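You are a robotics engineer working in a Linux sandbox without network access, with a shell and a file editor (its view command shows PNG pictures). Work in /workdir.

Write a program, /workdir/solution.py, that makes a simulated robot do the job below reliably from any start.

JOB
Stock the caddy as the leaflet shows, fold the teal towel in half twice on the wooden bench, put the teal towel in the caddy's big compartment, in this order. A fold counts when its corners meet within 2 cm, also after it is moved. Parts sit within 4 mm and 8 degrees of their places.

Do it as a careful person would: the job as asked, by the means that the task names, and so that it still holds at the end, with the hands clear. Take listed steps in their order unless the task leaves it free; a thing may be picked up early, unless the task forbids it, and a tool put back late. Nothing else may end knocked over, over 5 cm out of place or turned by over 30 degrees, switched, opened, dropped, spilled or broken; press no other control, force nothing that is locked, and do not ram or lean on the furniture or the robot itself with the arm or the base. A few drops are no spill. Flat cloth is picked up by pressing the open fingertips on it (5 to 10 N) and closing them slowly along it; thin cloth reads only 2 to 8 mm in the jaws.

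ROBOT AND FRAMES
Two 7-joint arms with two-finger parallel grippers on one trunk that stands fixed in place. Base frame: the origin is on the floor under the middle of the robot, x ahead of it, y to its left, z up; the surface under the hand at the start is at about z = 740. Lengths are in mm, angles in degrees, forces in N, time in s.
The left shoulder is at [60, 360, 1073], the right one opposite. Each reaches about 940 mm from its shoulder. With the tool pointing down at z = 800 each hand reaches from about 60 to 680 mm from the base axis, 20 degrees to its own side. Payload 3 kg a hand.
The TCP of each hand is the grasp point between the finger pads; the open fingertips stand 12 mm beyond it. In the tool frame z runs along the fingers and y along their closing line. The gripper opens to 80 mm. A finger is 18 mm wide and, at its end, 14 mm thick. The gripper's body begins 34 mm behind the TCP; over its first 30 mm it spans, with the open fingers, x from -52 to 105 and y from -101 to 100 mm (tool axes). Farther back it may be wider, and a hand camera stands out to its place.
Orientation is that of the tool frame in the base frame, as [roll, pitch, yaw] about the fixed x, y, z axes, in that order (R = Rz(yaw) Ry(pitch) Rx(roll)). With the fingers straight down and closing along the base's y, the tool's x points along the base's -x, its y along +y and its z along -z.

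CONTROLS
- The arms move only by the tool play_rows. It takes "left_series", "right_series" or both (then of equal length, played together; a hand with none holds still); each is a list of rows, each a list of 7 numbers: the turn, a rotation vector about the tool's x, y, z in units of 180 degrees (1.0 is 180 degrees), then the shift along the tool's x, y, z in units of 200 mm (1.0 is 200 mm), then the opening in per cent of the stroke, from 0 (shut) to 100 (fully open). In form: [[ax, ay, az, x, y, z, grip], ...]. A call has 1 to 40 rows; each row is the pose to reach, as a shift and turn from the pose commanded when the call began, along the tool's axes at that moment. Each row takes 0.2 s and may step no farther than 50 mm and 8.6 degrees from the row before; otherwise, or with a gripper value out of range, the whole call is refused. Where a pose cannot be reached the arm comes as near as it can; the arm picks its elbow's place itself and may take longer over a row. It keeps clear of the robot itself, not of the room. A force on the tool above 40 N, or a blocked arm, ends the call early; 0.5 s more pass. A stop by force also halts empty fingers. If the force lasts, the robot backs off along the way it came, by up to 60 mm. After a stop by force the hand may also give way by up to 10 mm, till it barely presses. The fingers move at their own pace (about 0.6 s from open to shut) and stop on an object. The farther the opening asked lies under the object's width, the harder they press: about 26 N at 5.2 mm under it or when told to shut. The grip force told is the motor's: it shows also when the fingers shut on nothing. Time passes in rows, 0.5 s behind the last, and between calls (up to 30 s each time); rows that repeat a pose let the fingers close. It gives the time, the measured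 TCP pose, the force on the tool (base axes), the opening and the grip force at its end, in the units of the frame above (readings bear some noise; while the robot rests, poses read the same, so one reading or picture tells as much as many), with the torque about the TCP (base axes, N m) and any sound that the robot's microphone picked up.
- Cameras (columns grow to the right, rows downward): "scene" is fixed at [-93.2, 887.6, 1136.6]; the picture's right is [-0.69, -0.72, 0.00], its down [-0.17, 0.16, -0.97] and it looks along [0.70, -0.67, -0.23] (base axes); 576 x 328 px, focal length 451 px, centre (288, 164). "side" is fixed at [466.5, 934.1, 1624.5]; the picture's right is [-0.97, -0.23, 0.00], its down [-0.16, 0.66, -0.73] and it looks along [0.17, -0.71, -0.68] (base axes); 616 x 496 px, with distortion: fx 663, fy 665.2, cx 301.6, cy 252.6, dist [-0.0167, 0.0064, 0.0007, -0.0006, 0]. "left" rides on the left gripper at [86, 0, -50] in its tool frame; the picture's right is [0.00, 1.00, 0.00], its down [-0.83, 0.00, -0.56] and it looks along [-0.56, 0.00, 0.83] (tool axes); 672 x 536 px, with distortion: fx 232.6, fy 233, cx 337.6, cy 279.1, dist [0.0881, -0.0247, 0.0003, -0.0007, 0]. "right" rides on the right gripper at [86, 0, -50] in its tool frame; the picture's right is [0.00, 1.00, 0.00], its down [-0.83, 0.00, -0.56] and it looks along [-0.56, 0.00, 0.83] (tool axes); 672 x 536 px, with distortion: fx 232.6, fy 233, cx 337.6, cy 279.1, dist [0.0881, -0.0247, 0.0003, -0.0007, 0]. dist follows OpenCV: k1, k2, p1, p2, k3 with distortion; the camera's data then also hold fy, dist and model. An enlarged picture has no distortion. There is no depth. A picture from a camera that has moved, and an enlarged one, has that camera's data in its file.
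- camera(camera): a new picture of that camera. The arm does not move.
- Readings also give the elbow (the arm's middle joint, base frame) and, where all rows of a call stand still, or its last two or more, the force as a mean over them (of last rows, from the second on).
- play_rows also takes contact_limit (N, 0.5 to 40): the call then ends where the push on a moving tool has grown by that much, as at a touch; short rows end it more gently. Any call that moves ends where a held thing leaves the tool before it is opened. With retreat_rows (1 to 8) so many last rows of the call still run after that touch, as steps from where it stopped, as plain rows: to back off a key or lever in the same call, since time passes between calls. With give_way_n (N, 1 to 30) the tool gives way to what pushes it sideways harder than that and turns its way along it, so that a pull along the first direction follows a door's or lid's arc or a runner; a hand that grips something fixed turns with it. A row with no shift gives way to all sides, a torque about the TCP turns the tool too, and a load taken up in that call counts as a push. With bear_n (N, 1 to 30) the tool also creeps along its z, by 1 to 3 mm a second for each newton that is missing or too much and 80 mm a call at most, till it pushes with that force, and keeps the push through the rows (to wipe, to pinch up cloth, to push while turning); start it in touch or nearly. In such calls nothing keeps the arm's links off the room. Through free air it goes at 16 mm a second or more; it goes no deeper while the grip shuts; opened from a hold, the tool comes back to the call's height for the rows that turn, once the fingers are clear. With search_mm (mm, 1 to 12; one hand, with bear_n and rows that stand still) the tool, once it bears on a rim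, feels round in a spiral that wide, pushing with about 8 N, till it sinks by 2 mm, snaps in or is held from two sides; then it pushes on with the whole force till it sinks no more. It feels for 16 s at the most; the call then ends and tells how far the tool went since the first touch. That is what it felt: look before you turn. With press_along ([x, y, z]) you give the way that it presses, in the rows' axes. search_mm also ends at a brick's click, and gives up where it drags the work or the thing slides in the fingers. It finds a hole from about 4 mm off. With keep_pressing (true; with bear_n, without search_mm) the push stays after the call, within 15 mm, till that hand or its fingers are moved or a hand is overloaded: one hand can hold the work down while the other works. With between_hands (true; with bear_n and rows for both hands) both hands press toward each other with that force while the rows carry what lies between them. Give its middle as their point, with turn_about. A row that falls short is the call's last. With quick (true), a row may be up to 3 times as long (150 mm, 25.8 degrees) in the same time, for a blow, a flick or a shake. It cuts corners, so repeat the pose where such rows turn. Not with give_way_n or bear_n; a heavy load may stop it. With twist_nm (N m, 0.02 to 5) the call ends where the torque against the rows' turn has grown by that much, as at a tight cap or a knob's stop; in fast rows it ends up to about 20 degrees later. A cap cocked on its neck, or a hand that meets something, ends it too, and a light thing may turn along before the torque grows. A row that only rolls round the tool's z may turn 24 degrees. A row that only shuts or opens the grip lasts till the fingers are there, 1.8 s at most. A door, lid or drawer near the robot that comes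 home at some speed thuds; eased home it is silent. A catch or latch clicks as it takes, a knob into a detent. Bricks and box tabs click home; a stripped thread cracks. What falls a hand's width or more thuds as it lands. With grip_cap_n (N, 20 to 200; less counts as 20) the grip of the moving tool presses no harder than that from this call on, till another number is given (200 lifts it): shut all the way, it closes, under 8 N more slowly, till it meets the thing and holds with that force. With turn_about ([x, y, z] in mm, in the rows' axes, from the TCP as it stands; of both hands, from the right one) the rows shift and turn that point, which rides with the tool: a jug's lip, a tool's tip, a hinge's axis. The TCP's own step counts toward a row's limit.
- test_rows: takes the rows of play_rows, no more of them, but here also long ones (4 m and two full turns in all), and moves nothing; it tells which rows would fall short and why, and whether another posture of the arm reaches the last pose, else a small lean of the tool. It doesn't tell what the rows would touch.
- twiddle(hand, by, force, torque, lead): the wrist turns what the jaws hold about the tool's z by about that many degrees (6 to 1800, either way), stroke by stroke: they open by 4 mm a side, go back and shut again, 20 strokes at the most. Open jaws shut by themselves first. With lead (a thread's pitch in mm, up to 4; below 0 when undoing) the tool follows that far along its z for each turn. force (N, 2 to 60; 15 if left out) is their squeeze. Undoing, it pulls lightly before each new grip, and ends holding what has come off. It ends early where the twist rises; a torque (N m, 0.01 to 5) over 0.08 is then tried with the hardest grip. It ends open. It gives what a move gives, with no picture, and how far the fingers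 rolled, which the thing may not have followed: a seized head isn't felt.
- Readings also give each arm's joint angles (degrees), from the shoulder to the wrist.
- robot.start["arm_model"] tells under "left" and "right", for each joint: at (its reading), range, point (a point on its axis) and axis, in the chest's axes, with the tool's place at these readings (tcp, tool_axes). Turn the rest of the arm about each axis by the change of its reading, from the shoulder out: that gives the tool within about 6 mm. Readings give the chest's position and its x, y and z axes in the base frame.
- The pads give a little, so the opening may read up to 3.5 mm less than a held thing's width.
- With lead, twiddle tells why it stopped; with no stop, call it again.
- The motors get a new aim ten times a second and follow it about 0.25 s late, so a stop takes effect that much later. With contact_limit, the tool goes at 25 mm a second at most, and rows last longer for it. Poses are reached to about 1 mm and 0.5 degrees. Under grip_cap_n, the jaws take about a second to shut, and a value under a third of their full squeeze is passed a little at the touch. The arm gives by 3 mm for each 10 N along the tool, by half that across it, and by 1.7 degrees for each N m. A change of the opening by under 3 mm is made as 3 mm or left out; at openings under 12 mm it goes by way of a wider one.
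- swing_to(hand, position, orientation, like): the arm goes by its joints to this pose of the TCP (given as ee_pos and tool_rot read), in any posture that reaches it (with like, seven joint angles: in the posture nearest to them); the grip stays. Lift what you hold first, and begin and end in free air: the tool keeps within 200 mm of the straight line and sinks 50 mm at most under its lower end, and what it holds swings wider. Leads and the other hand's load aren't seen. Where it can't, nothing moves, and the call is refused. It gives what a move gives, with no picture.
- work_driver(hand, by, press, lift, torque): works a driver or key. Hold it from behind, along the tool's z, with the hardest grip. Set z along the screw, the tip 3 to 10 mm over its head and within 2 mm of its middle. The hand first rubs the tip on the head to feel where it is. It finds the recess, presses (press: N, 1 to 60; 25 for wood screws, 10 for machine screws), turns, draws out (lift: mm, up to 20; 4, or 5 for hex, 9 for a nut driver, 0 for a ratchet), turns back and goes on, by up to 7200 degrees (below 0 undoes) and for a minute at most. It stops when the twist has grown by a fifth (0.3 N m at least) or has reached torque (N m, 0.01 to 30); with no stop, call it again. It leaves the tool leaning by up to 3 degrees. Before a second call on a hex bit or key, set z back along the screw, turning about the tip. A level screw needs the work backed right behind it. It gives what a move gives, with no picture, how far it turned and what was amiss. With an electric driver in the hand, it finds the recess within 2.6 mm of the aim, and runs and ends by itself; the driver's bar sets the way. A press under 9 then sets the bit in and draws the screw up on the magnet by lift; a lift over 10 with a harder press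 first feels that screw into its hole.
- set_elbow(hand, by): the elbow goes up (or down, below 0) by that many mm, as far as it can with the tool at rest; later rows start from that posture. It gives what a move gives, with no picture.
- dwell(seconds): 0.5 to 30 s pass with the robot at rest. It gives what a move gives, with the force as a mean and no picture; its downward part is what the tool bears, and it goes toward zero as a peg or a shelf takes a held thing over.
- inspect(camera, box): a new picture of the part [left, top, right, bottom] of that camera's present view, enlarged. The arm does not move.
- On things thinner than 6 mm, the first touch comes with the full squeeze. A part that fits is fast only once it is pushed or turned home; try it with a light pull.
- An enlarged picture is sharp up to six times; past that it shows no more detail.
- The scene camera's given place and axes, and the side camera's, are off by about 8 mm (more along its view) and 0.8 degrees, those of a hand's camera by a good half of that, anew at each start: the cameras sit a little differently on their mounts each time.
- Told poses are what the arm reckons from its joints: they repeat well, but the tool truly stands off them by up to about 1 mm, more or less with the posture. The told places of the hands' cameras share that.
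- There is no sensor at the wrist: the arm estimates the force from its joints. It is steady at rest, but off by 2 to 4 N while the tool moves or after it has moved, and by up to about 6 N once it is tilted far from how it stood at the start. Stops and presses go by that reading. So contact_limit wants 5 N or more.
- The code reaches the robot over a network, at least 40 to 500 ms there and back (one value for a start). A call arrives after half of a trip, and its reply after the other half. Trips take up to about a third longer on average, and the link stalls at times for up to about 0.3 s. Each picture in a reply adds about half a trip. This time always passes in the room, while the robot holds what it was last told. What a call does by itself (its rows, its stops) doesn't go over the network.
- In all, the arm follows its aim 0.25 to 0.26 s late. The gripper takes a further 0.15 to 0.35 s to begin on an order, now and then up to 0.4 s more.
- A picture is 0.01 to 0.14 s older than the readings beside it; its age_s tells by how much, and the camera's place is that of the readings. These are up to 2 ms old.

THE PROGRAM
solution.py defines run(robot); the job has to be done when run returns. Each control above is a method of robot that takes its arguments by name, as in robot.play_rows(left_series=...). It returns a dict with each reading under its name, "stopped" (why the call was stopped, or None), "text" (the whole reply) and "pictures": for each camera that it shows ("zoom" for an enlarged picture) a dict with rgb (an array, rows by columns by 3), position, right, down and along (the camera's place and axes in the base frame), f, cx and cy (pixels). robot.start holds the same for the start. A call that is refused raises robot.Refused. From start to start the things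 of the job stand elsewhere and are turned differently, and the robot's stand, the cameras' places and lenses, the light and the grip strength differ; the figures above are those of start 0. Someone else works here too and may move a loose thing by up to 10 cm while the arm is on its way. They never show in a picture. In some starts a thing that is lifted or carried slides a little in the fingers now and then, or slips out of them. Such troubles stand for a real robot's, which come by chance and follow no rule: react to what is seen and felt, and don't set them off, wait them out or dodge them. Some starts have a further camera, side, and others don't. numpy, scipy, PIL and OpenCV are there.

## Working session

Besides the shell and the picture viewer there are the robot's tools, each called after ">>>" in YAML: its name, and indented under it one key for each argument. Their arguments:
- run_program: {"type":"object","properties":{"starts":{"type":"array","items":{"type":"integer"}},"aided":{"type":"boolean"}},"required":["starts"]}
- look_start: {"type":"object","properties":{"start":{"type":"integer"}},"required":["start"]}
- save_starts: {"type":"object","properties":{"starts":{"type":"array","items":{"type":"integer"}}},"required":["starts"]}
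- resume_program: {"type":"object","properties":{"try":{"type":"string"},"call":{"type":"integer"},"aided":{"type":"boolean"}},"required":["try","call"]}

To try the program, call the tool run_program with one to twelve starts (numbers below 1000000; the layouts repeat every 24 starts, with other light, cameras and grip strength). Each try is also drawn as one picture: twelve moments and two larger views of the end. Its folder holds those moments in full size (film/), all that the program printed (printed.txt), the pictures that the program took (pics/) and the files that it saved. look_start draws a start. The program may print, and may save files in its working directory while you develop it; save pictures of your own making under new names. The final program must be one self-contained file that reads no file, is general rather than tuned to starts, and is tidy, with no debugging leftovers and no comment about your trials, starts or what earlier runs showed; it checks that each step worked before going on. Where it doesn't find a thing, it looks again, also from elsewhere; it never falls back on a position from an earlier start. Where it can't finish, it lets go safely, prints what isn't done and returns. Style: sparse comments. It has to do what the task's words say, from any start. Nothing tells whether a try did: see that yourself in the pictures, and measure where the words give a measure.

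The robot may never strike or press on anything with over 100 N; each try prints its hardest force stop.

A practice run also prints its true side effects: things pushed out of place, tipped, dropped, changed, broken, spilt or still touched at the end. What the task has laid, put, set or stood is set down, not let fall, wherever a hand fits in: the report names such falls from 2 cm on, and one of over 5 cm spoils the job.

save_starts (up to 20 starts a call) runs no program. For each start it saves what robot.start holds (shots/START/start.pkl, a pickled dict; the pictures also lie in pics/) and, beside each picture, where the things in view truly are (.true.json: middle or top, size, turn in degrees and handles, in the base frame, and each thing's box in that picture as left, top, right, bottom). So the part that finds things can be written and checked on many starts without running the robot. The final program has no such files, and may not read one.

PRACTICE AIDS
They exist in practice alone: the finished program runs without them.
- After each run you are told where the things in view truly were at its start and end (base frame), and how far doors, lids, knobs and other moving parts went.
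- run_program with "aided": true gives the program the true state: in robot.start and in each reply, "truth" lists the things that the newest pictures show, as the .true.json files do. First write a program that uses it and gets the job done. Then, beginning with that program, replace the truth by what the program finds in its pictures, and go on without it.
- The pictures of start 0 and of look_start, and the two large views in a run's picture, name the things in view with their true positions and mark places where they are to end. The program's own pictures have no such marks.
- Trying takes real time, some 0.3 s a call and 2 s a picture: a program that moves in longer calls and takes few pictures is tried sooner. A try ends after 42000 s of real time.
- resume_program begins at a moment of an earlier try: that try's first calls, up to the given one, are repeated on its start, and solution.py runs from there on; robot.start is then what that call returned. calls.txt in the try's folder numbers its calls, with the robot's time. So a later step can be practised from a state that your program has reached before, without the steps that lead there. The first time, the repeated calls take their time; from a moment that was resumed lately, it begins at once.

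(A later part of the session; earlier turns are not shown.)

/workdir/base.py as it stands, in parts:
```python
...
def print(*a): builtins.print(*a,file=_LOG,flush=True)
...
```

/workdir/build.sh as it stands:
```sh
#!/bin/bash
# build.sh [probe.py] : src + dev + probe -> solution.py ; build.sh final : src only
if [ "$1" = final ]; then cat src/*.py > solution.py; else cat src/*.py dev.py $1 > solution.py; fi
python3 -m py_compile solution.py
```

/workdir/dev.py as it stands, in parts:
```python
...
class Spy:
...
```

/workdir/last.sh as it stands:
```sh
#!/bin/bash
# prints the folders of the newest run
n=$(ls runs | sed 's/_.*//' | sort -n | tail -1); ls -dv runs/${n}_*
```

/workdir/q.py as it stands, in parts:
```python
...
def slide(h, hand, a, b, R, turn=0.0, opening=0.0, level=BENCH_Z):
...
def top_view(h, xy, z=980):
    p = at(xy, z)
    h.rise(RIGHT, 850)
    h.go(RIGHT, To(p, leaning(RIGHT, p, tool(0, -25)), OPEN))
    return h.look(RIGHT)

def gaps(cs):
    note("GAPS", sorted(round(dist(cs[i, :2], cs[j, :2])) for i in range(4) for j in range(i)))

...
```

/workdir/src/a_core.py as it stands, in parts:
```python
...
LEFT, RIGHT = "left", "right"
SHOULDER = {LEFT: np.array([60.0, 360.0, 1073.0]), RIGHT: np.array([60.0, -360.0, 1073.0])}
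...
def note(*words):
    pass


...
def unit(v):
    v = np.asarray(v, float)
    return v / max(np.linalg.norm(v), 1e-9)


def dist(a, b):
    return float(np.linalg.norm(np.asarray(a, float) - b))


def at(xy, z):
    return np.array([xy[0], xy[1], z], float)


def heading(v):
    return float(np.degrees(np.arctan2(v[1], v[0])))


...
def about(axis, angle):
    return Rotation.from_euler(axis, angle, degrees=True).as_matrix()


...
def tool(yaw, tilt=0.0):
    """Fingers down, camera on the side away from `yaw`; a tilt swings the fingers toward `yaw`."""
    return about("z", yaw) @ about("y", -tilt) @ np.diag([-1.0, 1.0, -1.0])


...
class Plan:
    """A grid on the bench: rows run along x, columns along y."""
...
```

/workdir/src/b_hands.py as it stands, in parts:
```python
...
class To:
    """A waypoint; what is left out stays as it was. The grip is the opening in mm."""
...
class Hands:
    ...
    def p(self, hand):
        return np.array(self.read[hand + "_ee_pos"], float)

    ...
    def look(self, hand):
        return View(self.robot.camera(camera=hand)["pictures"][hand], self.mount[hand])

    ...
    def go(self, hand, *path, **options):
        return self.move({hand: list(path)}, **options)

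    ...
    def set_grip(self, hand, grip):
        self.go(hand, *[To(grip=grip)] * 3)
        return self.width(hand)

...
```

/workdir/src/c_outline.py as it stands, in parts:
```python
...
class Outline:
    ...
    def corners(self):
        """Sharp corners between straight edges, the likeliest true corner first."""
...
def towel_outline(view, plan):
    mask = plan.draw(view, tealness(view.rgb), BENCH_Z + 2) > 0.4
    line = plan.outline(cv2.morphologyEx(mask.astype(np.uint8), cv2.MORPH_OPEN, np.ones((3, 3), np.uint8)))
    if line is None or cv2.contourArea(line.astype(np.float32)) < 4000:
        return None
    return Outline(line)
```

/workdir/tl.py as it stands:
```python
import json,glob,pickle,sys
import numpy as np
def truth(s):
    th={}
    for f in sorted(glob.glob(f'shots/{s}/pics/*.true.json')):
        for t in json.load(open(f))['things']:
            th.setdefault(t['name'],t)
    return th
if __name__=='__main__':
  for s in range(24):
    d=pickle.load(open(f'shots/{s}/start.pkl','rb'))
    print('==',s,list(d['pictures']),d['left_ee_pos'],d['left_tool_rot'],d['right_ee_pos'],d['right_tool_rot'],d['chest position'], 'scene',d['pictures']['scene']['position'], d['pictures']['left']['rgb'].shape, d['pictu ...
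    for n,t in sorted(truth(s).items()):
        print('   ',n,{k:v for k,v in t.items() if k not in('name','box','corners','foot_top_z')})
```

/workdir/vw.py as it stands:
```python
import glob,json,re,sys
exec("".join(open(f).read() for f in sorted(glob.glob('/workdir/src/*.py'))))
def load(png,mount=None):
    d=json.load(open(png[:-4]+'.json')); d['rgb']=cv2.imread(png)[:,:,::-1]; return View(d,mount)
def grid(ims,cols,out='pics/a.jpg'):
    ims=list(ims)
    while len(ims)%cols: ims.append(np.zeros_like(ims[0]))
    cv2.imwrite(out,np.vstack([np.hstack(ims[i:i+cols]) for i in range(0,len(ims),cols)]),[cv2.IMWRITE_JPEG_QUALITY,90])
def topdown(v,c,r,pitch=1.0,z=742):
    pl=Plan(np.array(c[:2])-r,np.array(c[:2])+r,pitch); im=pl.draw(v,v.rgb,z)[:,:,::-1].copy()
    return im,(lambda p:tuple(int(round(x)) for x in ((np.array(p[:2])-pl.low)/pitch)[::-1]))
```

```bash
cd /workdir && cat > t_a.py <<'E'
exec(open('vw.py').read())
from tl import truth
import pickle
for s in range(24):
    t=truth(s); b=t['wooden bench']['top']; c0=np.array([b[0]-405,b[1]-615]); c=t['grey caddy']; k=t["caddy's big compartment"]['top']
    d=pickle.load(open(f'shots/{s}/start.pkl','rb'))
    print(s,'c0',c0,'caddy',c['centre'][:2],c['yaw'],'comp',k[:2],'rel',(np.array(k[:2])-c0),'dR %d dL %d'%(dist(k[:2],SHOULDER[RIGHT][:2]),dist(k[:2],SHOULDER[LEFT][:2])),'towel',np.array(t['teal towel']['centre'][:2])-c0, 'side' in d['pictures'], d['chest position'])
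E
python3 t_a.py
```

```text
0 c0 [ 525. -465.] caddy [726.0, 94.0] -110.0 comp [712.0, 136.0] rel [187. 601.] dR 819 dL 689 towel [166. 161.] True [-0.0, 0.2, 1073.1]
1 c0 [ 575. -515.] caddy [780.0, 45.0] -123.0 comp [776.0, 89.0] rel [201. 604.] dR 845 dL 765 towel [158. 215.] True [-0.0, -0.3, 1073.0]
2 c0 [ 575. -465.] caddy [802.0, 132.0] -92.0 comp [776.0, 168.0] rel [201. 633.] dR 889 dL 741 towel [126. 230.] True [0.2, -0.2, 1073.0]
3 c0 [ 525. -515.] caddy [744.0, 43.0] 105.0 comp [780.0, 16.0] rel [255. 531.] dR 812 dL 797 towel [146. 151.] True [0.2, -0.0, 1073.0]
4 c0 [ 525. -515.] caddy [724.0, 17.0] 84.0 comp [749.0, -21.0] rel [224. 494.] dR 767 dL 787 towel [169. 186.] True [0.1, 0.2, 1073.2]
5 c0 [ 525. -615.] caddy [735.0, -21.0] -162.0 comp [759.0, 16.0] rel [234. 631.] dR 793 dL 779 towel [184. 152.] True [-0.2, 0.1, 1072.9]
6 c0 [ 525. -465.] caddy [701.0, 140.0] -90.0 comp [673.0, 176.0] rel [148. 641.] dR 814 dL 640 towel [212. 172.] True [0.1, -0.1, 1072.9]
7 c0 [ 525. -515.] caddy [733.0, 38.0] 27.0 comp [714.0, -2.0] rel [189. 513.] dR 745 dL 747 towel [223. 227.] True [-0.1, -0.1, 1073.1]
8 c0 [ 525. -515.] caddy [713.0, 70.0] -76.0 comp [677.0, 97.0] rel [152. 612.] dR 767 dL 670 towel [135. 113.] True [-0.0, 0.1, 1073.1]
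9 c0 [ 575. -465.] caddy [795.0, 101.0] -110.0 comp [780.0, 144.0] rel [205. 609.] dR 878 dL 751 towel [178. 184.] True [-0.1, -0.0, 1073.0]
10 c0 [ 525. -565.] caddy [720.0, 27.0] -13.0 comp [679.0, 7.0] rel [154. 572.] dR 719 dL 712 towel [218. 135.] True [-0.1, -0.1, 1073.0]
11 c0 [ 525. -565.] caddy [736.0, -32.0] 68.0 comp [749.0, -75.0] rel [224. 490.] dR 745 dL 814 towel [160. 141.] True [0.0, -0.1, 1072.9]
12 c0 [ 525. -465.] caddy [728.0, 109.0] -178.0 comp [762.0, 138.0] rel [237. 603.] dR 860 dL 736 towel [194. 135.] True [0.1, -0.2, 1073.1]
13 c0 [ 525. -465.] caddy [702.0, 123.0] -78.0 comp [668.0, 151.0] rel [143. 616.] dR 794 dL 642 towel [145. 212.] True [-0.1, -0.0, 1072.8]
14 c0 [ 525. -565.] caddy [720.0, 16.0] -79.0 comp [686.0, 45.0] rel [161. 610.] dR 745 dL 700 towel [219. 163.] True [-0.1, 0.1, 1072.9]
15 c0 [ 525. -615.] caddy [738.0, -65.0] 142.0 comp [782.0, -65.0] rel [257. 550.] dR 779 dL 837 towel [155. 131.] True [-0.0, -0.0, 1073.0]
16 c0 [ 525. -565.] caddy [730.0, -27.0] 8.0 comp [699.0, -59.0] rel [174. 506.] dR 706 dL 764 towel [187. 181.] True [-0.1, -0.0, 1073.1]
17 c0 [ 525. -615.] caddy [741.0, -44.0] -121.0 comp [736.0, 1.0] rel [211. 616.] dR 766 dL 765 towel [244. 204.] True [-0.0, -0.1, 1072.9]
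18 c0 [ 525. -615.] caddy [738.0, -57.0] 124.0 comp [780.0, -71.0] rel [255. 544.] dR 775 dL 839 towel [189. 121.] True [0.1, -0.1, 1072.9]
19 c0 [ 525. -515.] caddy [731.0, 67.0] -169.0 comp [760.0, 101.0] rel [235. 616.] dR 838 dL 746 towel [147. 254.] True [-0.1, 0.1, 1073.0]
20 c0 [ 525. -415.] caddy [748.0, 154.0] -124.0 comp [744.0, 199.0] rel [219. 614.] dR 883 dL 702 towel [150. 202.] True [0.0, -0.1, 1073.2]
21 c0 [ 525. -565.] caddy [729.0, -1.0] -165.0 comp [756.0, 36.0] rel [231. 601.] dR 800 dL 767 towel [187. 160.] True [-0.1, 0.1, 1073.2]
22 c0 [ 525. -415.] caddy [702.0, 162.0] -80.0 comp [668.0, 192.0] rel [143. 607.] dR 821 dL 630 towel [144. 194.] True [-0.0, -0.2, 1072.9]
23 c0 [ 525. -565.] caddy [761.0, -15.0] 80.0 comp [783.0, -55.0] rel [258. 510.] dR 784 dL 833 towel [150. 176.] True [0.1, 0.2, 1073.0]
```

```bash
cd /workdir
cat > lq4.py <<'E'

def quad(o):
    box = cv2.boxPoints(cv2.minAreaRect(o.points.astype(np.float32)))
    cs = o.corners()
    out = []
    for b in box:
        c = min(cs, key=lambda c: dist(c["tip"], b))
        out.append(c["tip"] if dist(c["tip"], b) < 25 else b)
    return np.array(out, float)

def strip(h, c0, at_=(130, 160), z=960):
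    o = towel_outline(top_view(h, c0 + at_, z), Plan(c0 - 60, c0 + [450, 400]))
    q = quad(o); q = q[np.argsort(q[:, 1])]
    r, l = q[:2], q[2:]; r = r[np.argsort(r[:, 0])]; l = l[np.argsort(l[:, 0])]
    note("right end", r, "left end", l)
    return r, l

def rolled(angle):
    return about("x", angle) @ tool(0)
E
cat > q7.py <<'E'
def run(robot):
    robot = Spy(robot); h = Hands(robot)
    c0 = np.array([525., -415.]); x0, y0 = c0
    r, l = strip(h, c0)
    mid = (r.mean(0) + l.mean(0)) / 2; half = dist(r.mean(0), mid)
    over = 27
    slide(h, RIGHT, mid, np.array([x0 + 110, y0 - over + half]), tool(0), turn=90 - heading(l.mean(0) - mid), opening=76, level=744)
    r, l = strip(h, c0, (130, 100))
    R = rolled(45); x = r[0, 0] * 0.56 + r[1, 0] * 0.44
    g = np.array([x, y0 - 1, 743]) - 12 * R[:, 2]
    h.go(RIGHT, To(g - R[:, 2] * 60 + [0, 0, 20], R, 70), To(g - R[:, 2] * 30))
    h.go(RIGHT, To(g), step=12)
    h.look(RIGHT)
    note("holds", h.set_grip(RIGHT, 0), h.read["right_ft_force"])
    h.look(RIGHT)
    inset = y0 - 1 - r[:, 1].mean()
    T = l[0] * 0.56 + l[1] * 0.44 - [0, inset]; S = np.array([x, y0 - 1])
    def tip(xy, z, a):
        R = rolled(a); return To(at(xy, z) - 12 * R[:, 2], R)
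    h.go(RIGHT, tip(S + (T - S) * 0.03, 775, 40), tip(S + (T - S) * 0.2, 830, 25), tip(S + (T - S) * 0.5, 855, 0), tip(S + (T - S) * 0.72, 835, -15), step=20)
    h.look(RIGHT); robot.camera(camera="side")
    h.go(RIGHT, tip(S + (T - S) * 0.92, 790, -18), tip(T, 756, -18), step=15)
    h.look(RIGHT); robot.camera(camera="side")
    h.set_grip(RIGHT, 60)
    h.look(RIGHT)
    h.go(RIGHT, To(h.p(RIGHT) + [0, 10, 50]), step=15)
    top_view(h, c0 + [110, 200], 900); gaps(np.array(robot.truth["teal towel"]["own_corners"]))
E
cat lq2.py lq3.py lq4.py q7.py > q.py && ./build.sh q.py; tail -5 runs/026_start20/calls.txt | cut -c1-200; tail -5 runs/026_start20/log.txt
```

```text
113 218.3 s play_rows
114 219.2 s play_rows
115 220.0 s play_rows
116 222.1 s play_rows
117 222.2 s camera
  7 210.8   TRUTH right [[527,-87,741],[534,-88,750],[544,-372,745],[535,-377,741]] top 756.0 open 0.52
  7 210.8 GAPS [7,10,284,286,289,290]
 11 218.3 pat [566,-350,755]
 15 222.1   TRUTH right [[527,-87,741],[534,-88,750],[547,-371,747],[537,-377,741]] top 756.0 open 0.52
 15 222.1 GAPS [7,12,283,285,289,290]
```

>>> resume_program:
  try: "runs/026_start20"
  call: 109
  aided: true

```text
start 20: the program ran to its end; ended at 242 s after 27 calls; force stops 0; side effects: none; picture: runs/028_start20/film.png
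truly, at the start (base frame, mm): grey caddy middle [748.0, 154.0, 762.0], turned -124.0 degrees; green brush middle [652.0, 475.0, 758.0], turned -90.0 degrees; red brush middle [652.0, 435.0, 758.0], turned -90.0 degrees; yellow brush middle [652.0, 395.0, 758.0], turned -90.0 degrees; orange bottle middle [855.0, 454.0, 805.0], turned -99.0 degrees; blue bottle middle [858.0, 401.0, 805.0], turned -90.0 degrees; purple jar middle [784.0, 399.0, 768.0], turned -90.0 degrees; pink jar middle [784.0, 471.0, 768.0], turned -90.0 degrees; teal towel middle [675.0, -213.0, 759.0], its own corners [[693.0, -212.0, 741.0], [728.0, -285.0, 741.0], [656.0, -280.0, 775.0], [610.0, -79.0, 741.0]], 32% lying open; wooden bench top [930.0, 200.0, 740.0], turned -90.0 degrees; caddy's big compartment top [744.0, 199.0, 744.0], turned -124.0 degrees
truly, at the end (base frame, mm): grey caddy middle [748.0, 154.0, 762.0], turned -124.0 degrees; green brush middle [652.0, 475.0, 758.0], turned -90.0 degrees; red brush middle [652.0, 435.0, 758.0], turned -90.0 degrees; yellow brush middle [652.0, 395.0, 758.0], turned -90.0 degrees; orange bottle middle [855.0, 454.0, 805.0], turned -99.0 degrees; blue bottle middle [858.0, 401.0, 805.0], turned -90.0 degrees; purple jar middle [784.0, 399.0, 768.0], turned -90.0 degrees; pink jar middle [784.0, 471.0, 768.0], turned -90.0 degrees; teal towel middle [632.0, -206.0, 746.0], its own corners [[559.0, -144.0, 741.0], [563.0, -144.0, 743.0], [567.0, -136.0, 744.0], [560.0, -135.0, 745.0]], 26% lying open; wooden bench top [930.0, 200.0, 740.0], turned -90.0 degrees; caddy's big compartment top [744.0, 199.0, 744.0], turned -124.0 degrees
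```

```bash
cd /workdir && cat runs/028_start20/log.txt; RAW=1 S=380 python3 sv.py 10 4
```

```text
  2 212.9   TRUTH right [[527,-87,741],[534,-88,750],[544,-372,745],[535,-377,741]] top 756.0 open 0.52
  2 212.9 right end [[535,-380],[685,-380]] left end [[527,-76],[676,-64]]
  6 218.7 slid [636,-287,754] [-1.8,2,9.6]
 10 222.7   TRUTH right [[558,-142,741],[565,-143,749],[569,-429,745],[560,-433,741]] top 756.0 open 0.53
 10 222.7 right end [[559,-437],[711,-441]] left end [[560,-131],[710,-122]]
 13 227.2   TRUTH right [[558,-142,741],[565,-143,749],[569,-429,745],[560,-433,741]] top 756.0 open 0.53
 14 229.1 holds 4.1 [-0.1,0.8,5.6]
 15 229.1   TRUTH right [[559,-143,741],[566,-144,749],[569,-431,747],[563,-437,746]] top 758.0 open 0.51
 17 232.8   TRUTH right [[559,-144,741],[566,-145,749],[566,-212,833],[561,-210,836]] top 849.0 open 0.3
 18 232.8   TRUTH side [[559,-144,741],[566,-145,749],[566,-211,833],[562,-209,836]] top 849.0 open 0.3
 20 235.4   TRUTH right [[559,-144,741],[564,-143,745],[568,-136,753],[562,-137,763]] top 774.0 open 0.26
 21 235.4   TRUTH side [[559,-144,741],[564,-143,745],[568,-136,753],[562,-137,763]] top 774.0 open 0.26
 23 237.8   TRUTH right [[559,-144,741],[563,-144,743],[567,-136,744],[560,-135,745]] top 773.0 open 0.26
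 27 241.6   TRUTH right [[559,-144,741],[563,-144,743],[567,-136,744],[560,-135,745]] top 773.0 open 0.26
 27 241.6 GAPS [4,7,9,9,9,11]
```

View /workdir/pics/a.jpg

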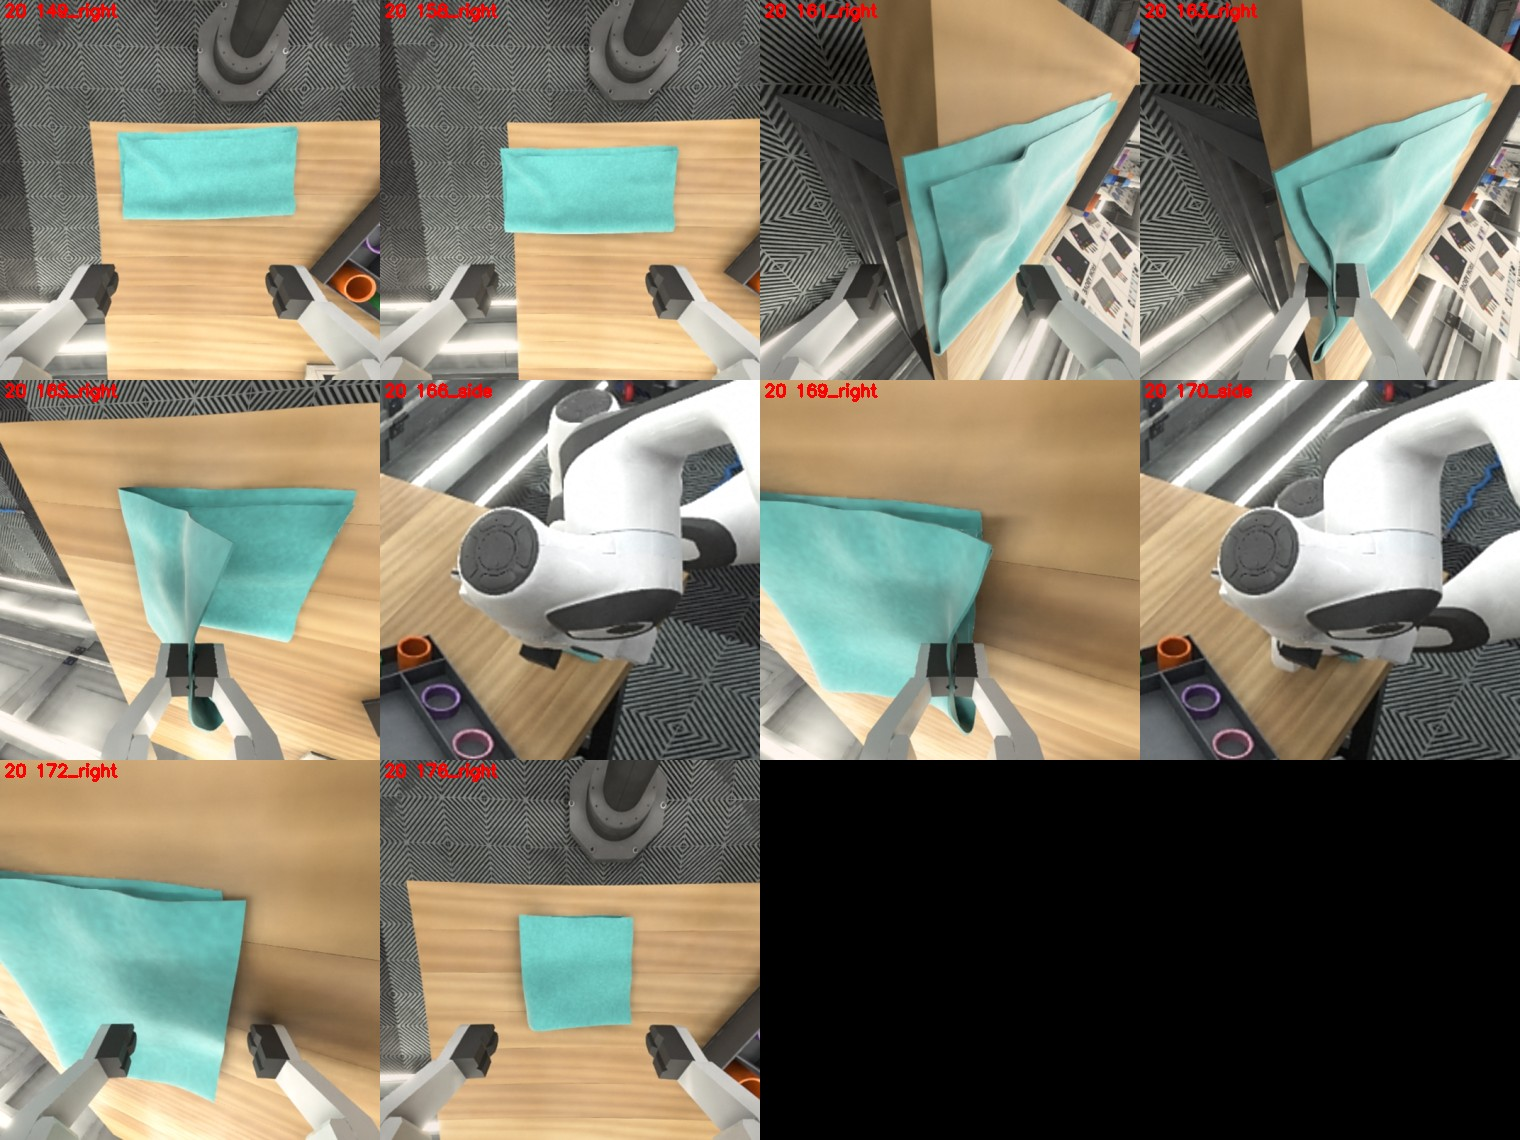

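```bash
cd /workdir
cat > q8.py <<'E'
def run(robot):
    robot = Spy(robot); h = Hands(robot)
    c0 = np.array([525., -415.]); x0, y0 = c0
    r, l = strip(h, c0, (160, 160), 990)
    mid = (r.mean(0) + l.mean(0)) / 2; half = dist(r.mean(0), mid)
    over = 27
    slide(h, RIGHT, mid, np.array([x0 + 170, y0 - over + half]), tool(0), turn=90 - heading(l.mean(0) - mid), opening=76, level=742)
    r, l = strip(h, c0, (160, 120), 990)
    R = rolled(45); x = r[:, 0].mean()
    g = np.array([x, y0 - 1, 742]) - 12 * R[:, 2]
    h.go(RIGHT, To(g - R[:, 2] * 60 + [0, 0, 20], R, 70), To(g - R[:, 2] * 30))
    h.go(RIGHT, To(g), step=12)
    note("holds", h.set_grip(RIGHT, 0), h.read["right_ft_force"])
    inset = y0 - 1 - r[:, 1].mean()
    T = l.mean(0) - [0, inset]; S = np.array([x, y0 - 1]); u = unit(T - S)
    def tip(xy, z, a):
        R = rolled(a); return To(at(xy, z) - 12 * R[:, 2], R)
    h.go(RIGHT, tip(S + u * 4, 755, 25), tip(S + u * 18, 766, 0), step=15)
    h.look(RIGHT)
    h.go(RIGHT, tip(S + u * 45, 768, -20), step=15)
    h.look(RIGHT)
    h.go(RIGHT, tip(S + u * 100, 768, -20), step=15)
    h.look(RIGHT)
    h.go(RIGHT, tip(T - u * 50, 766, -20), step=15)
    h.look(RIGHT)
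    h.go(RIGHT, tip(T, 753, -18), step=15)
    h.look(RIGHT)
    h.set_grip(RIGHT, 60)
    h.go(RIGHT, To(h.p(RIGHT) + [0, 10, 50]), step=15)
    top_view(h, c0 + [160, 200], 960); gaps(np.array(robot.truth["teal towel"]["own_corners"]))
E
cat lq2.py lq3.py lq4.py q8.py > q.py && ./build.sh q.py
```

```text
(no output)
```

>>> resume_program:
  try: "runs/021_start20"
  call: 111
  aided: true

```text
start 20: the program ran to its end; ended at 244 s after 28 calls; force stops 0; side effects: none; picture: runs/029_start20/film.png
truly, at the start (base frame, mm): grey caddy middle [748.0, 154.0, 762.0], turned -124.0 degrees; green brush middle [652.0, 475.0, 758.0], turned -90.0 degrees; red brush middle [652.0, 435.0, 758.0], turned -90.0 degrees; yellow brush middle [652.0, 395.0, 758.0], turned -90.0 degrees; orange bottle middle [855.0, 454.0, 805.0], turned -99.0 degrees; blue bottle middle [858.0, 401.0, 805.0], turned -90.0 degrees; purple jar middle [784.0, 399.0, 768.0], turned -90.0 degrees; pink jar middle [784.0, 471.0, 768.0], turned -90.0 degrees; teal towel middle [675.0, -213.0, 759.0], its own corners [[693.0, -212.0, 741.0], [728.0, -285.0, 741.0], [656.0, -280.0, 775.0], [610.0, -79.0, 741.0]], 32% lying open; wooden bench top [930.0, 200.0, 740.0], turned -90.0 degrees; caddy's big compartment top [744.0, 199.0, 744.0], turned -124.0 degrees
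truly, at the end (base frame, mm): grey caddy middle [748.0, 154.0, 762.0], turned -124.0 degrees; green brush middle [652.0, 475.0, 758.0], turned -90.0 degrees; red brush middle [652.0, 435.0, 758.0], turned -90.0 degrees; yellow brush middle [652.0, 395.0, 758.0], turned -90.0 degrees; orange bottle middle [855.0, 454.0, 805.0], turned -99.0 degrees; blue bottle middle [858.0, 401.0, 805.0], turned -90.0 degrees; purple jar middle [784.0, 399.0, 768.0], turned -90.0 degrees; pink jar middle [784.0, 471.0, 768.0], turned -90.0 degrees; teal towel middle [690.0, -206.0, 743.0], its own corners [[539.0, -131.0, 741.0], [835.0, -136.0, 742.0], [827.0, -137.0, 749.0], [645.0, -276.0, 744.0]], 51% lying open; wooden bench top [930.0, 200.0, 740.0], turned -90.0 degrees; caddy's big compartment top [744.0, 199.0, 744.0], turned -124.0 degrees
```

```bash
cd /workdir && cat $(./last.sh)/log.txt; RAW=1 S=380 python3 sv.py 8 4
```

```text
  2 214.0   TRUTH right [[576,-74,741],[867,-86,751],[858,-377,748],[565,-365,741]] top 753.0 open 1.0
  2 214.0 right end [[565,-366],[872,-383]] left end [[577,-64],[883,-91]]
  6 220.3 slid [696,-292,753] [0.2,2.3,7.1]
 10 223.6   TRUTH right [[546,-141,741],[834,-146,751],[837,-434,748],[543,-436,736]] top 753.0 open 1.0
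 10 223.6 right end [[541,-438],[853,-442]] left end [[546,-132],[849,-138]]
 13 229.5 holds 2.0 [-1.7,-0.7,5.8]
 15 231.5   TRUTH right [[544,-147,741],[834,-152,752],[822,-443,756],[549,-439,757]] top 786.0 open 0.91
 17 232.8   TRUTH right [[544,-147,741],[834,-152,752],[829,-399,783],[560,-432,775]] top 793.0 open 0.84
 19 234.5   TRUTH right [[544,-147,741],[834,-152,751],[823,-281,743],[610,-418,741]] top 790.0 open 0.75
 21 236.8   TRUTH right [[541,-144,741],[836,-150,745],[826,-183,745],[645,-326,743]] top 789.0 open 0.55
 23 238.2   TRUTH right [[539,-131,741],[835,-136,741],[826,-136,743],[646,-275,744]] top 777.0 open 0.5
 28 244.0   TRUTH right [[539,-131,741],[835,-136,742],[827,-137,749],[645,-276,744]] top 761.0 open 0.51
 28 244.0 GAPS [8,180,229,236,288,296]
```

View /workdir/pics/a.jpg

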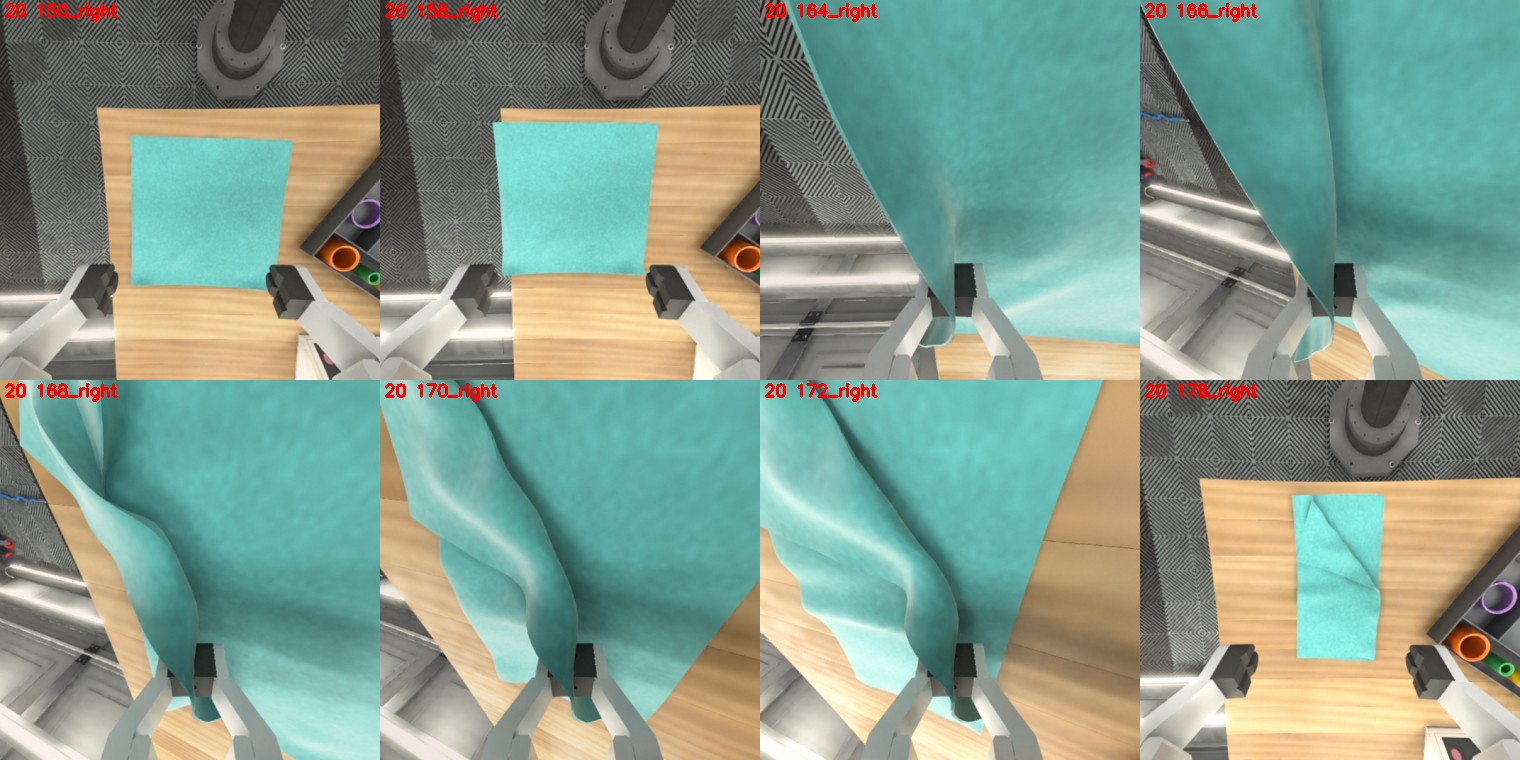

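```bash
cd /workdir && python3 -c "import mujoco" ; python3 -c "import numba"; pip list 2>/dev/null | wc -l; sed -n '120,130p' runs/029_start20/calls.txt
cat > q9.py <<'E'
def run(robot):
    global DEV_TOWEL
    DEV_TOWEL = False
    robot = Spy(robot); h = Hands(robot)
    S = (h.p(RIGHT) + 12 * h.R(RIGHT)[:, 2])[:2]
    def tip(u, z, a, side=0, yaw=0):
        R = about("z", yaw) @ rolled(a); return To(at(S + [side, u], z) - 12 * R[:, 2], R)
    def state(name):
        robot.camera(camera="scene"); t = robot.truth["teal towel"]; c = np.array(t["own_corners"])
        note(name, "far", c[2] - at(S, 740), "near", c[3] - at(S, 740), "base", c[:2, 1] - S[1], t["lies_open"])
    trials = {
        "A low": [tip(3, 748, 10), tip(10, 750, -20), tip(60, 752, -20)],
        "C roll45": [tip(5, 765, 20), tip(25, 785, -20), tip(50, 788, -43), tip(90, 788, -43)],
        "D arc": [tip(5, 770, 20), tip(25, 795, 0), tip(60, 805, -20), tip(100, 790, -25)],
        "F yaw": [tip(4, 755, 20), tip(18, 764, -10), tip(40, 766, -20), tip(60, 764, -20, 0, -35), tip(80, 764, -20, 0, -35), tip(90, 764, -20, 0, 25)],
        "G side+": [tip(4, 755, 20), tip(18, 764, -10, 8), tip(60, 764, -20, 30), tip(90, 764, -20, 20)],
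        "G side-": [tip(4, 755, 20), tip(18, 764, -10, -8), tip(60, 764, -20, -30), tip(90, 764, -20, -20)],
    }
    for name, way in trials.items():
        h.go(RIGHT, *way, tip(130, 764, -20), step=15)
        state(name)
        h.go(RIGHT, tip(70, 800, 0), tip(10, 780, 30), tip(-15, 746, 45), tip(0, 743, 45), step=20)
        state("   back")
E
cat lq2.py lq3.py lq4.py q9.py > q.py && ./build.sh q.py
```

```text
0
120 223.6 s play_rows
121 223.7 s camera
122 226.4 s play_rows
123 227.6 s play_rows
124 229.5 s play_rows
125 231.5 s play_rows
126 231.6 s camera
127 232.8 s play_rows
128 233.0 s camera
129 234.5 s play_rows
130 234.5 s cameraTraceback (most recent call last):
  File "<string>", line 1, in <module>
    import numba
ModuleNotFoundError: No module named 'numba'
```

>>> resume_program:
  try: "runs/029_start20"
  call: 124
  aided: true

```text
start 20: the program ran to its end; ended at 277 s after 24 calls; force stops 0; side effects: kit towel is still touched; picture: runs/030_start20/film.png
truly, at the start (base frame, mm): grey caddy middle [748.0, 154.0, 762.0], turned -124.0 degrees; green brush middle [652.0, 475.0, 758.0], turned -90.0 degrees; red brush middle [652.0, 435.0, 758.0], turned -90.0 degrees; yellow brush middle [652.0, 395.0, 758.0], turned -90.0 degrees; orange bottle middle [855.0, 454.0, 805.0], turned -99.0 degrees; blue bottle middle [858.0, 401.0, 805.0], turned -90.0 degrees; purple jar middle [784.0, 399.0, 768.0], turned -90.0 degrees; pink jar middle [784.0, 471.0, 768.0], turned -90.0 degrees; teal towel middle [675.0, -213.0, 759.0], its own corners [[693.0, -212.0, 741.0], [728.0, -285.0, 741.0], [656.0, -280.0, 775.0], [610.0, -79.0, 741.0]], 32% lying open; wooden bench top [930.0, 200.0, 740.0], turned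 -90.0 degrees; caddy's big compartment top [744.0, 199.0, 744.0], turned -124.0 degrees
truly, at the end (base frame, mm): grey caddy middle [748.0, 154.0, 762.0], turned -124.0 degrees; green brush middle [652.0, 475.0, 758.0], turned -90.0 degrees; red brush middle [652.0, 435.0, 758.0], turned -90.0 degrees; yellow brush middle [652.0, 395.0, 758.0], turned -90.0 degrees; orange bottle middle [855.0, 454.0, 805.0], turned -99.0 degrees; blue bottle middle [858.0, 401.0, 805.0], turned -90.0 degrees; purple jar middle [784.0, 399.0, 768.0], turned -90.0 degrees; pink jar middle [784.0, 471.0, 768.0], turned -90.0 degrees; teal towel middle [682.0, -313.0, 742.0], its own corners [[537.0, -168.0, 741.0], [829.0, -183.0, 751.0], [795.0, -432.0, 694.0], [593.0, -437.0, 740.0]], 83% lying open; wooden bench top [930.0, 200.0, 740.0], turned -90.0 degrees; caddy's big compartment top [744.0, 199.0, 744.0], turned -124.0 degrees
```

```bash
cd /workdir && cat $(./last.sh)/log.txt
```

```text
  2 233.9 A low far [74.6,32.7,25] near [-75.4,18.7,5] base [286,278] 0.7
  4 237.0    back far [119,-34,-23] near [-123,-36,-11] base [253,249] 0.9
  6 241.9 C roll45 far [130,154,9] near [-52.4,20.7,1] base [253,249] 0.7
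  8 245.0    back far [117,-34,-26] near [-99.4,-28.3,-1] base [250,248] 0.9
 10 248.9 D arc far [122,164,10] near [-51.4,18.7,1] base [250,248] 0.7
 12 252.0    back far [111,-38,-34] near [-85.4,-26.3,0] base [244,238] 0.9
 14 258.7 F yaw far [133,122,11] near [-56.4,15.7,1] base [249,237] 0.7
 16 261.7    back far [114,-24,-41] near [-93.4,-28.3,0] base [247,237] 0.9
 18 266.2 G side+ far [130,133,5] near [-49.4,19.7,1] base [247,237] 0.6
 20 269.3    back far [105,-23,-44] near [-85.4,-25.3,0] base [247,237] 0.9
 22 273.8 G side- far [113,71,18] near [-68.4,21.7,1] base [263,229] 0.7
 24 276.9    back far [97.6,-23.3,-44] near [-104,-21,0] base [248,233] 0.8
```

```bash
cd /workdir && python3 -c "
import mujoco; print(mujoco.__version__)"; nproc; free -g | head -2
```

```text
3.10.0
2
               total        used        free      shared  buff/cache   available
Mem:               3           0           3           0           0           3
```

```bash
mkdir -p /workdir/sim && cd /workdir/sim && cat > cl.py <<'E'
import mujoco, numpy as np, time, cv2
from scipy.spatial.transform import Rotation as Rot
N=13; S=0.2915/(N-1)
def make(young=2e4, mass=0.03, mu=0.4, mucc=0.8, dt=0.002, at=(0.17,0.119), yaw=0):
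    xml=f"""<mujoco><option timestep="{dt}" solver="CG" tolerance="1e-6" iterations="60" integrator="Euler" jacobian="sparse"/>
<size memory="60M"/>
<worldbody>
<geom name="bench" type="box" size=".4 .6 .02" pos=".4 .6 -.02" friction="{mu}" priority="1" solref=".005 1"/>
<body name="hand" mocap="true" pos="0 0 .3"/>
<flexcomp name="t" type="grid" count="{N} {N} 1" spacing="{S} {S} {S}" dim="2" radius=".001" mass="{mass}" pos="{at[0]} {at[1]} .0012" euler="0 0 {yaw}">
<edge equality="true" solref=".004 1" damping="0.001"/>
<contact selfcollide="auto" friction="{mucc}" solref=".005 1" internal="false" condim="3"/>
<elasticity young="{young}" poisson="0" thickness=".002" elastic2d="bend" damping="0.0005"/>
</flexcomp></worldbody><equality>"""+"".join(f'<connect body1="t_{i}" body2="hand" anchor="0 0 0" active="false" solref=".004 1"/>' for i in range(N*N))+"</equality></mujoco>"
    m=mujoco.MjModel.from_xml_string(xml); m.dof_damping[:]=mass/N/N*2.0
    return Sim(m)
class Sim:
    def __init__(s,m):
        s.m=m; s.d=mujoco.MjData(m); mujoco.mj_forward(m,s.d)
        s.eq=[i for i in range(m.neq) if m.eq_type[i]==mujoco.mjtEq.mjEQ_CONNECT]; s.p=np.zeros(3); s.R=np.eye(3)
        s.tri=m.flex_elem.reshape(-1,3).copy()
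    def x(s): return s.d.flexvert_xpos.copy()*1000
    def corners(s): return s.x()[[0,N-1,N*N-1,N*(N-1)]]
    def put(s,p,R):
        s.p=np.array(p,float); s.R=R; s.d.mocap_pos[0]=s.p/1000; s.d.mocap_quat[0]=Rot.from_matrix(R).as_quat()[[3,0,1,2]]
    def hold(s,ids,p,R=np.eye(3)):
        s.put(p,R); x=s.x()
        for i in ids:
            e=s.eq[i]; s.m.eq_data[e,:3]=0; s.m.eq_data[e,3:6]=R.T@(x[i]-s.p)/1000; s.d.eq_active[e]=1
    def free(s): s.d.eq_active[s.eq]=0
    def wait(s,t): mujoco.mj_step(s.m,s.d,int(t/s.m.opt.timestep))
    def go(s,p,R=None,v=75,w=37):
        R=s.R if R is None else R; p0,R0=s.p.copy(),s.R.copy(); p=np.array(p,float); rv=Rot.from_matrix(R@R0.T).as_rotvec()
        T=max(np.linalg.norm(p-p0)/v,np.degrees(np.linalg.norm(rv))/w,0.02); n=max(int(T/s.m.opt.timestep/2),1)
        for k in range(1,n+1):
            s.put(p0+(p-p0)*k/n,Rot.from_rotvec(rv*k/n).as_matrix()@R0); mujoco.mj_step(s.m,s.d,2)
    def save(s): return s.d.qpos.copy()
    def load(s,q):
        s.free(); s.d.qpos[:]=q; s.d.qvel[:]=0; s.d.qacc_warmstart[:]=0; mujoco.mj_forward(s.m,s.d)
    def draw(s,size=260,lo=(-80,-80),span=480,text=""):
        im=np.full((size,size,3),40,np.uint8); k=size/span; P=lambda x:np.stack([size-(x[...,1]-lo[1])*k,size-(x[...,0]-lo[0])*k],-1)
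        a=P(np.array([0,0.])).astype(int); im[:a[1],:a[0]]=(110,160,200); x=s.x(); t=x[s.tri]
        n=np.cross(t[:,1]-t[:,0],t[:,2]-t[:,0]); n/=np.linalg.norm(n,axis=1)[:,None]
        for i in np.argsort(t[:,:,2].mean(1)):
            g=0.45+0.55*abs(n[i]@[.3,.3,.9]); col=np.array((190,200,60) if n[i,2]>0 else (120,140,240))*g
            cv2.fillConvexPoly(im,(P(t[i])*8).astype(np.int32),col.tolist(),cv2.LINE_AA,3)
        for c in s.corners(): cv2.circle(im,tuple(P(c).astype(int).tolist()),2,(0,0,0),-1)
        cv2.putText(im,text,(2,12),0,0.4,(255,255,255),1); return im
def rx(a): return Rot.from_euler("x",a,degrees=True).as_matrix()
def rz(a): return Rot.from_euler("z",a,degrees=True).as_matrix()
def grid(ims,cols,out="/workdir/pics/a.jpg"):
    ims=list(ims)
    while len(ims)%cols: ims.append(np.zeros_like(ims[0]))
    cv2.imwrite(out,np.vstack([np.hstack(ims[i:i+cols]) for i in range(0,len(ims),cols)]))
E
cat > f1.py <<'E'
from cl import *
import sys
def grip(s,x=170):
    X=s.x(); ids=[i for i in range(N*N) if abs(X[i,0]-x)<13 and X[i,1]<5]
    s.hold(ids,[x,-2,2]); return ids
def tip(s,u,z,a,side=0,yaw=0,x=170,**k): s.go([x+side,-2+u,z-740],rz(yaw)@rx(a-90),**k)
if __name__=="__main__":
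  for young in map(float,sys.argv[1:]):
    s=make(young); t=time.time(); s.wait(0.5); print(young,grip(s),s.corners().round().tolist()); ims=[]
    for w in [[(0,743,45)],[(4,755,25),(18,766,0)],[(45,768,-20)],[(100,768,-20)],[(200,766,-20)],[(250,753,-18)]]:
        for a in w: tip(s,*a)
        s.wait(0.3); print('  ',w[-1],(s.corners()[[3,0]]-[170,-2,0]).round().tolist(),s.x()[:,2].max().round()); ims.append(s.draw())
    s.free(); s.wait(0.6); print(s.corners().round().tolist(),s.x()[:,2].max().round(),time.time()-t,s.d.time)
E
OMP_NUM_THREADS=1 timeout 500 python3 f1.py 1e4 4e4
```

```text
10000.0 [78, 79] [[25.0, -6.0, -41.0], [24.0, 260.0, 1.0], [316.0, 261.0, 1.0], [316.0, -2.0, -42.0]]
   (0, 743, 45) [[142.0, -1.0, -48.0], [-143.0, -6.0, -46.0]] 1.0
   (18, 766, 0) [[126.0, -4.0, -42.0], [-131.0, -24.0, -36.0]] 26.0
   (45, 768, -20) [[119.0, -1.0, -38.0], [-116.0, -5.0, -38.0]] 44.0
   (100, 768, -20) [[113.0, 1.0, -7.0], [-99.0, 1.0, -10.0]] 49.0
   (200, 766, -20) [[127.0, 124.0, 1.0], [-85.0, 78.0, 1.0]] 46.0
   (250, 753, -18) [[136.0, 228.0, 1.0], [-48.0, 118.0, 1.0]] 46.0
[[93.0, 91.0, 1.0], [-4.0, 356.0, -30.0], [244.0, 471.0, 1.0], [341.0, 224.0, 1.0]] 25.0 7.4304869174957275 8.619999999999548
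40000.0 [78, 79] [[25.0, -5.0, -42.0], [25.0, 260.0, 1.0], [316.0, 260.0, 1.0], [316.0, -3.0, -42.0]]
   (0, 743, 45) [[141.0, -3.0, -46.0], [-144.0, -16.0, -42.0]] 1.0
   (18, 766, 0) [[126.0, -10.0, -39.0], [-134.0, -32.0, -26.0]] 32.0
   (45, 768, -20) [[117.0, -6.0, -36.0], [-115.0, -21.0, -33.0]] 48.0
   (100, 768, -20) [[113.0, 1.0, -6.0], [-102.0, 1.0, -5.0]] 51.0
   (200, 766, -20) [[131.0, 131.0, 1.0], [-73.0, 79.0, 6.0]] 55.0
   (250, 753, -18) [[132.0, 194.0, 1.0], [-31.0, 119.0, 24.0]] 61.0
[[88.0, 67.0, 1.0], [-7.0, 330.0, -39.0], [230.0, 454.0, 1.0], [352.0, 189.0, 1.0]] 2.0 7.449603080749512 8.619999999999548
```

```bash
cd /workdir/sim && OMP_NUM_THREADS=1 timeout 500 python3 f1.py 1e5 3e5 1e6
```

```text
100000.0 [78, 79] [[24.0, -17.0, -34.0], [25.0, 261.0, 1.0], [316.0, 261.0, 1.0], [315.0, -16.0, -37.0]]
   (0, 743, 45) [[142.0, -12.0, -43.0], [-145.0, -23.0, -35.0]] 1.0
   (18, 766, 0) [[126.0, -16.0, -33.0], [-142.0, -36.0, 2.0]] 38.0
   (45, 768, -20) [[115.0, -11.0, -27.0], [-140.0, -21.0, 35.0]] 53.0
   (100, 768, -20) [[94.0, 3.0, 1.0], [-145.0, 95.0, 46.0]] 58.0
   (200, 766, -20) [[138.0, 202.0, 28.0], [-146.0, 189.0, 43.0]] 51.0
   (250, 753, -18) [[131.0, 266.0, 13.0], [-146.0, 233.0, 31.0]] 42.0
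[[22.0, 243.0, 3.0], [18.0, 292.0, 1.0], [309.0, 315.0, 1.0], [313.0, 267.0, 3.0]] 4.0 7.681159973144531 8.619999999999548
300000.0 [78, 79] [[23.0, -18.0, -31.0], [25.0, 263.0, 1.0], [316.0, 261.0, 1.0], [315.0, -15.0, -36.0]]
   (0, 743, 45) [[144.0, -26.0, -31.0], [-147.0, -29.0, -24.0]] 2.0
   (18, 766, 0) [[139.0, -36.0, 1.0], [-144.0, -33.0, 12.0]] 41.0
   (45, 768, -20) [[141.0, -14.0, 46.0], [-144.0, -10.0, 44.0]] 55.0
   (100, 768, -20) [[140.0, 108.0, 50.0], [-144.0, 71.0, 67.0]] 67.0
   (200, 766, -20) [[143.0, 199.0, 47.0], [-146.0, 196.0, 48.0]] 54.0
   (250, 753, -18) [[141.0, 258.0, 39.0], [-147.0, 241.0, 31.0]] 41.0
[[22.0, 247.0, 2.0], [15.0, 344.0, 1.0], [306.0, 365.0, 1.0], [313.0, 268.0, 2.0]] 4.0 7.842918872833252 8.619999999999548
1000000.0 [78, 79] [[24.0, -23.0, -18.0], [25.0, 265.0, 1.0], [316.0, 264.0, 1.0], [315.0, -22.0, -23.0]]
   (0, 743, 45) [[145.0, -29.0, -9.0], [-147.0, -28.0, -8.0]] 4.0
   (18, 766, 0) [[144.0, -19.0, 33.0], [-145.0, -22.0, 23.0]] 47.0
   (45, 768, -20) [[142.0, 11.0, 57.0], [-143.0, -1.0, 39.0]] 57.0
   (100, 768, -20) [[138.0, 46.0, 55.0], [-147.0, 77.0, 39.0]] 55.0
   (200, 766, -20) [[115.0, 101.0, 46.0], [-141.0, 233.0, 36.0]] 53.0
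   (250, 753, -18) [[97.0, 132.0, 22.0], [-126.0, 316.0, 24.0]] 39.0
[[40.0, 311.0, 1.0], [224.0, 537.0, 1.0], [451.0, 353.0, 1.0], [267.0, 127.0, 1.0]] 1.0 8.507739543914795 8.619999999999548
```

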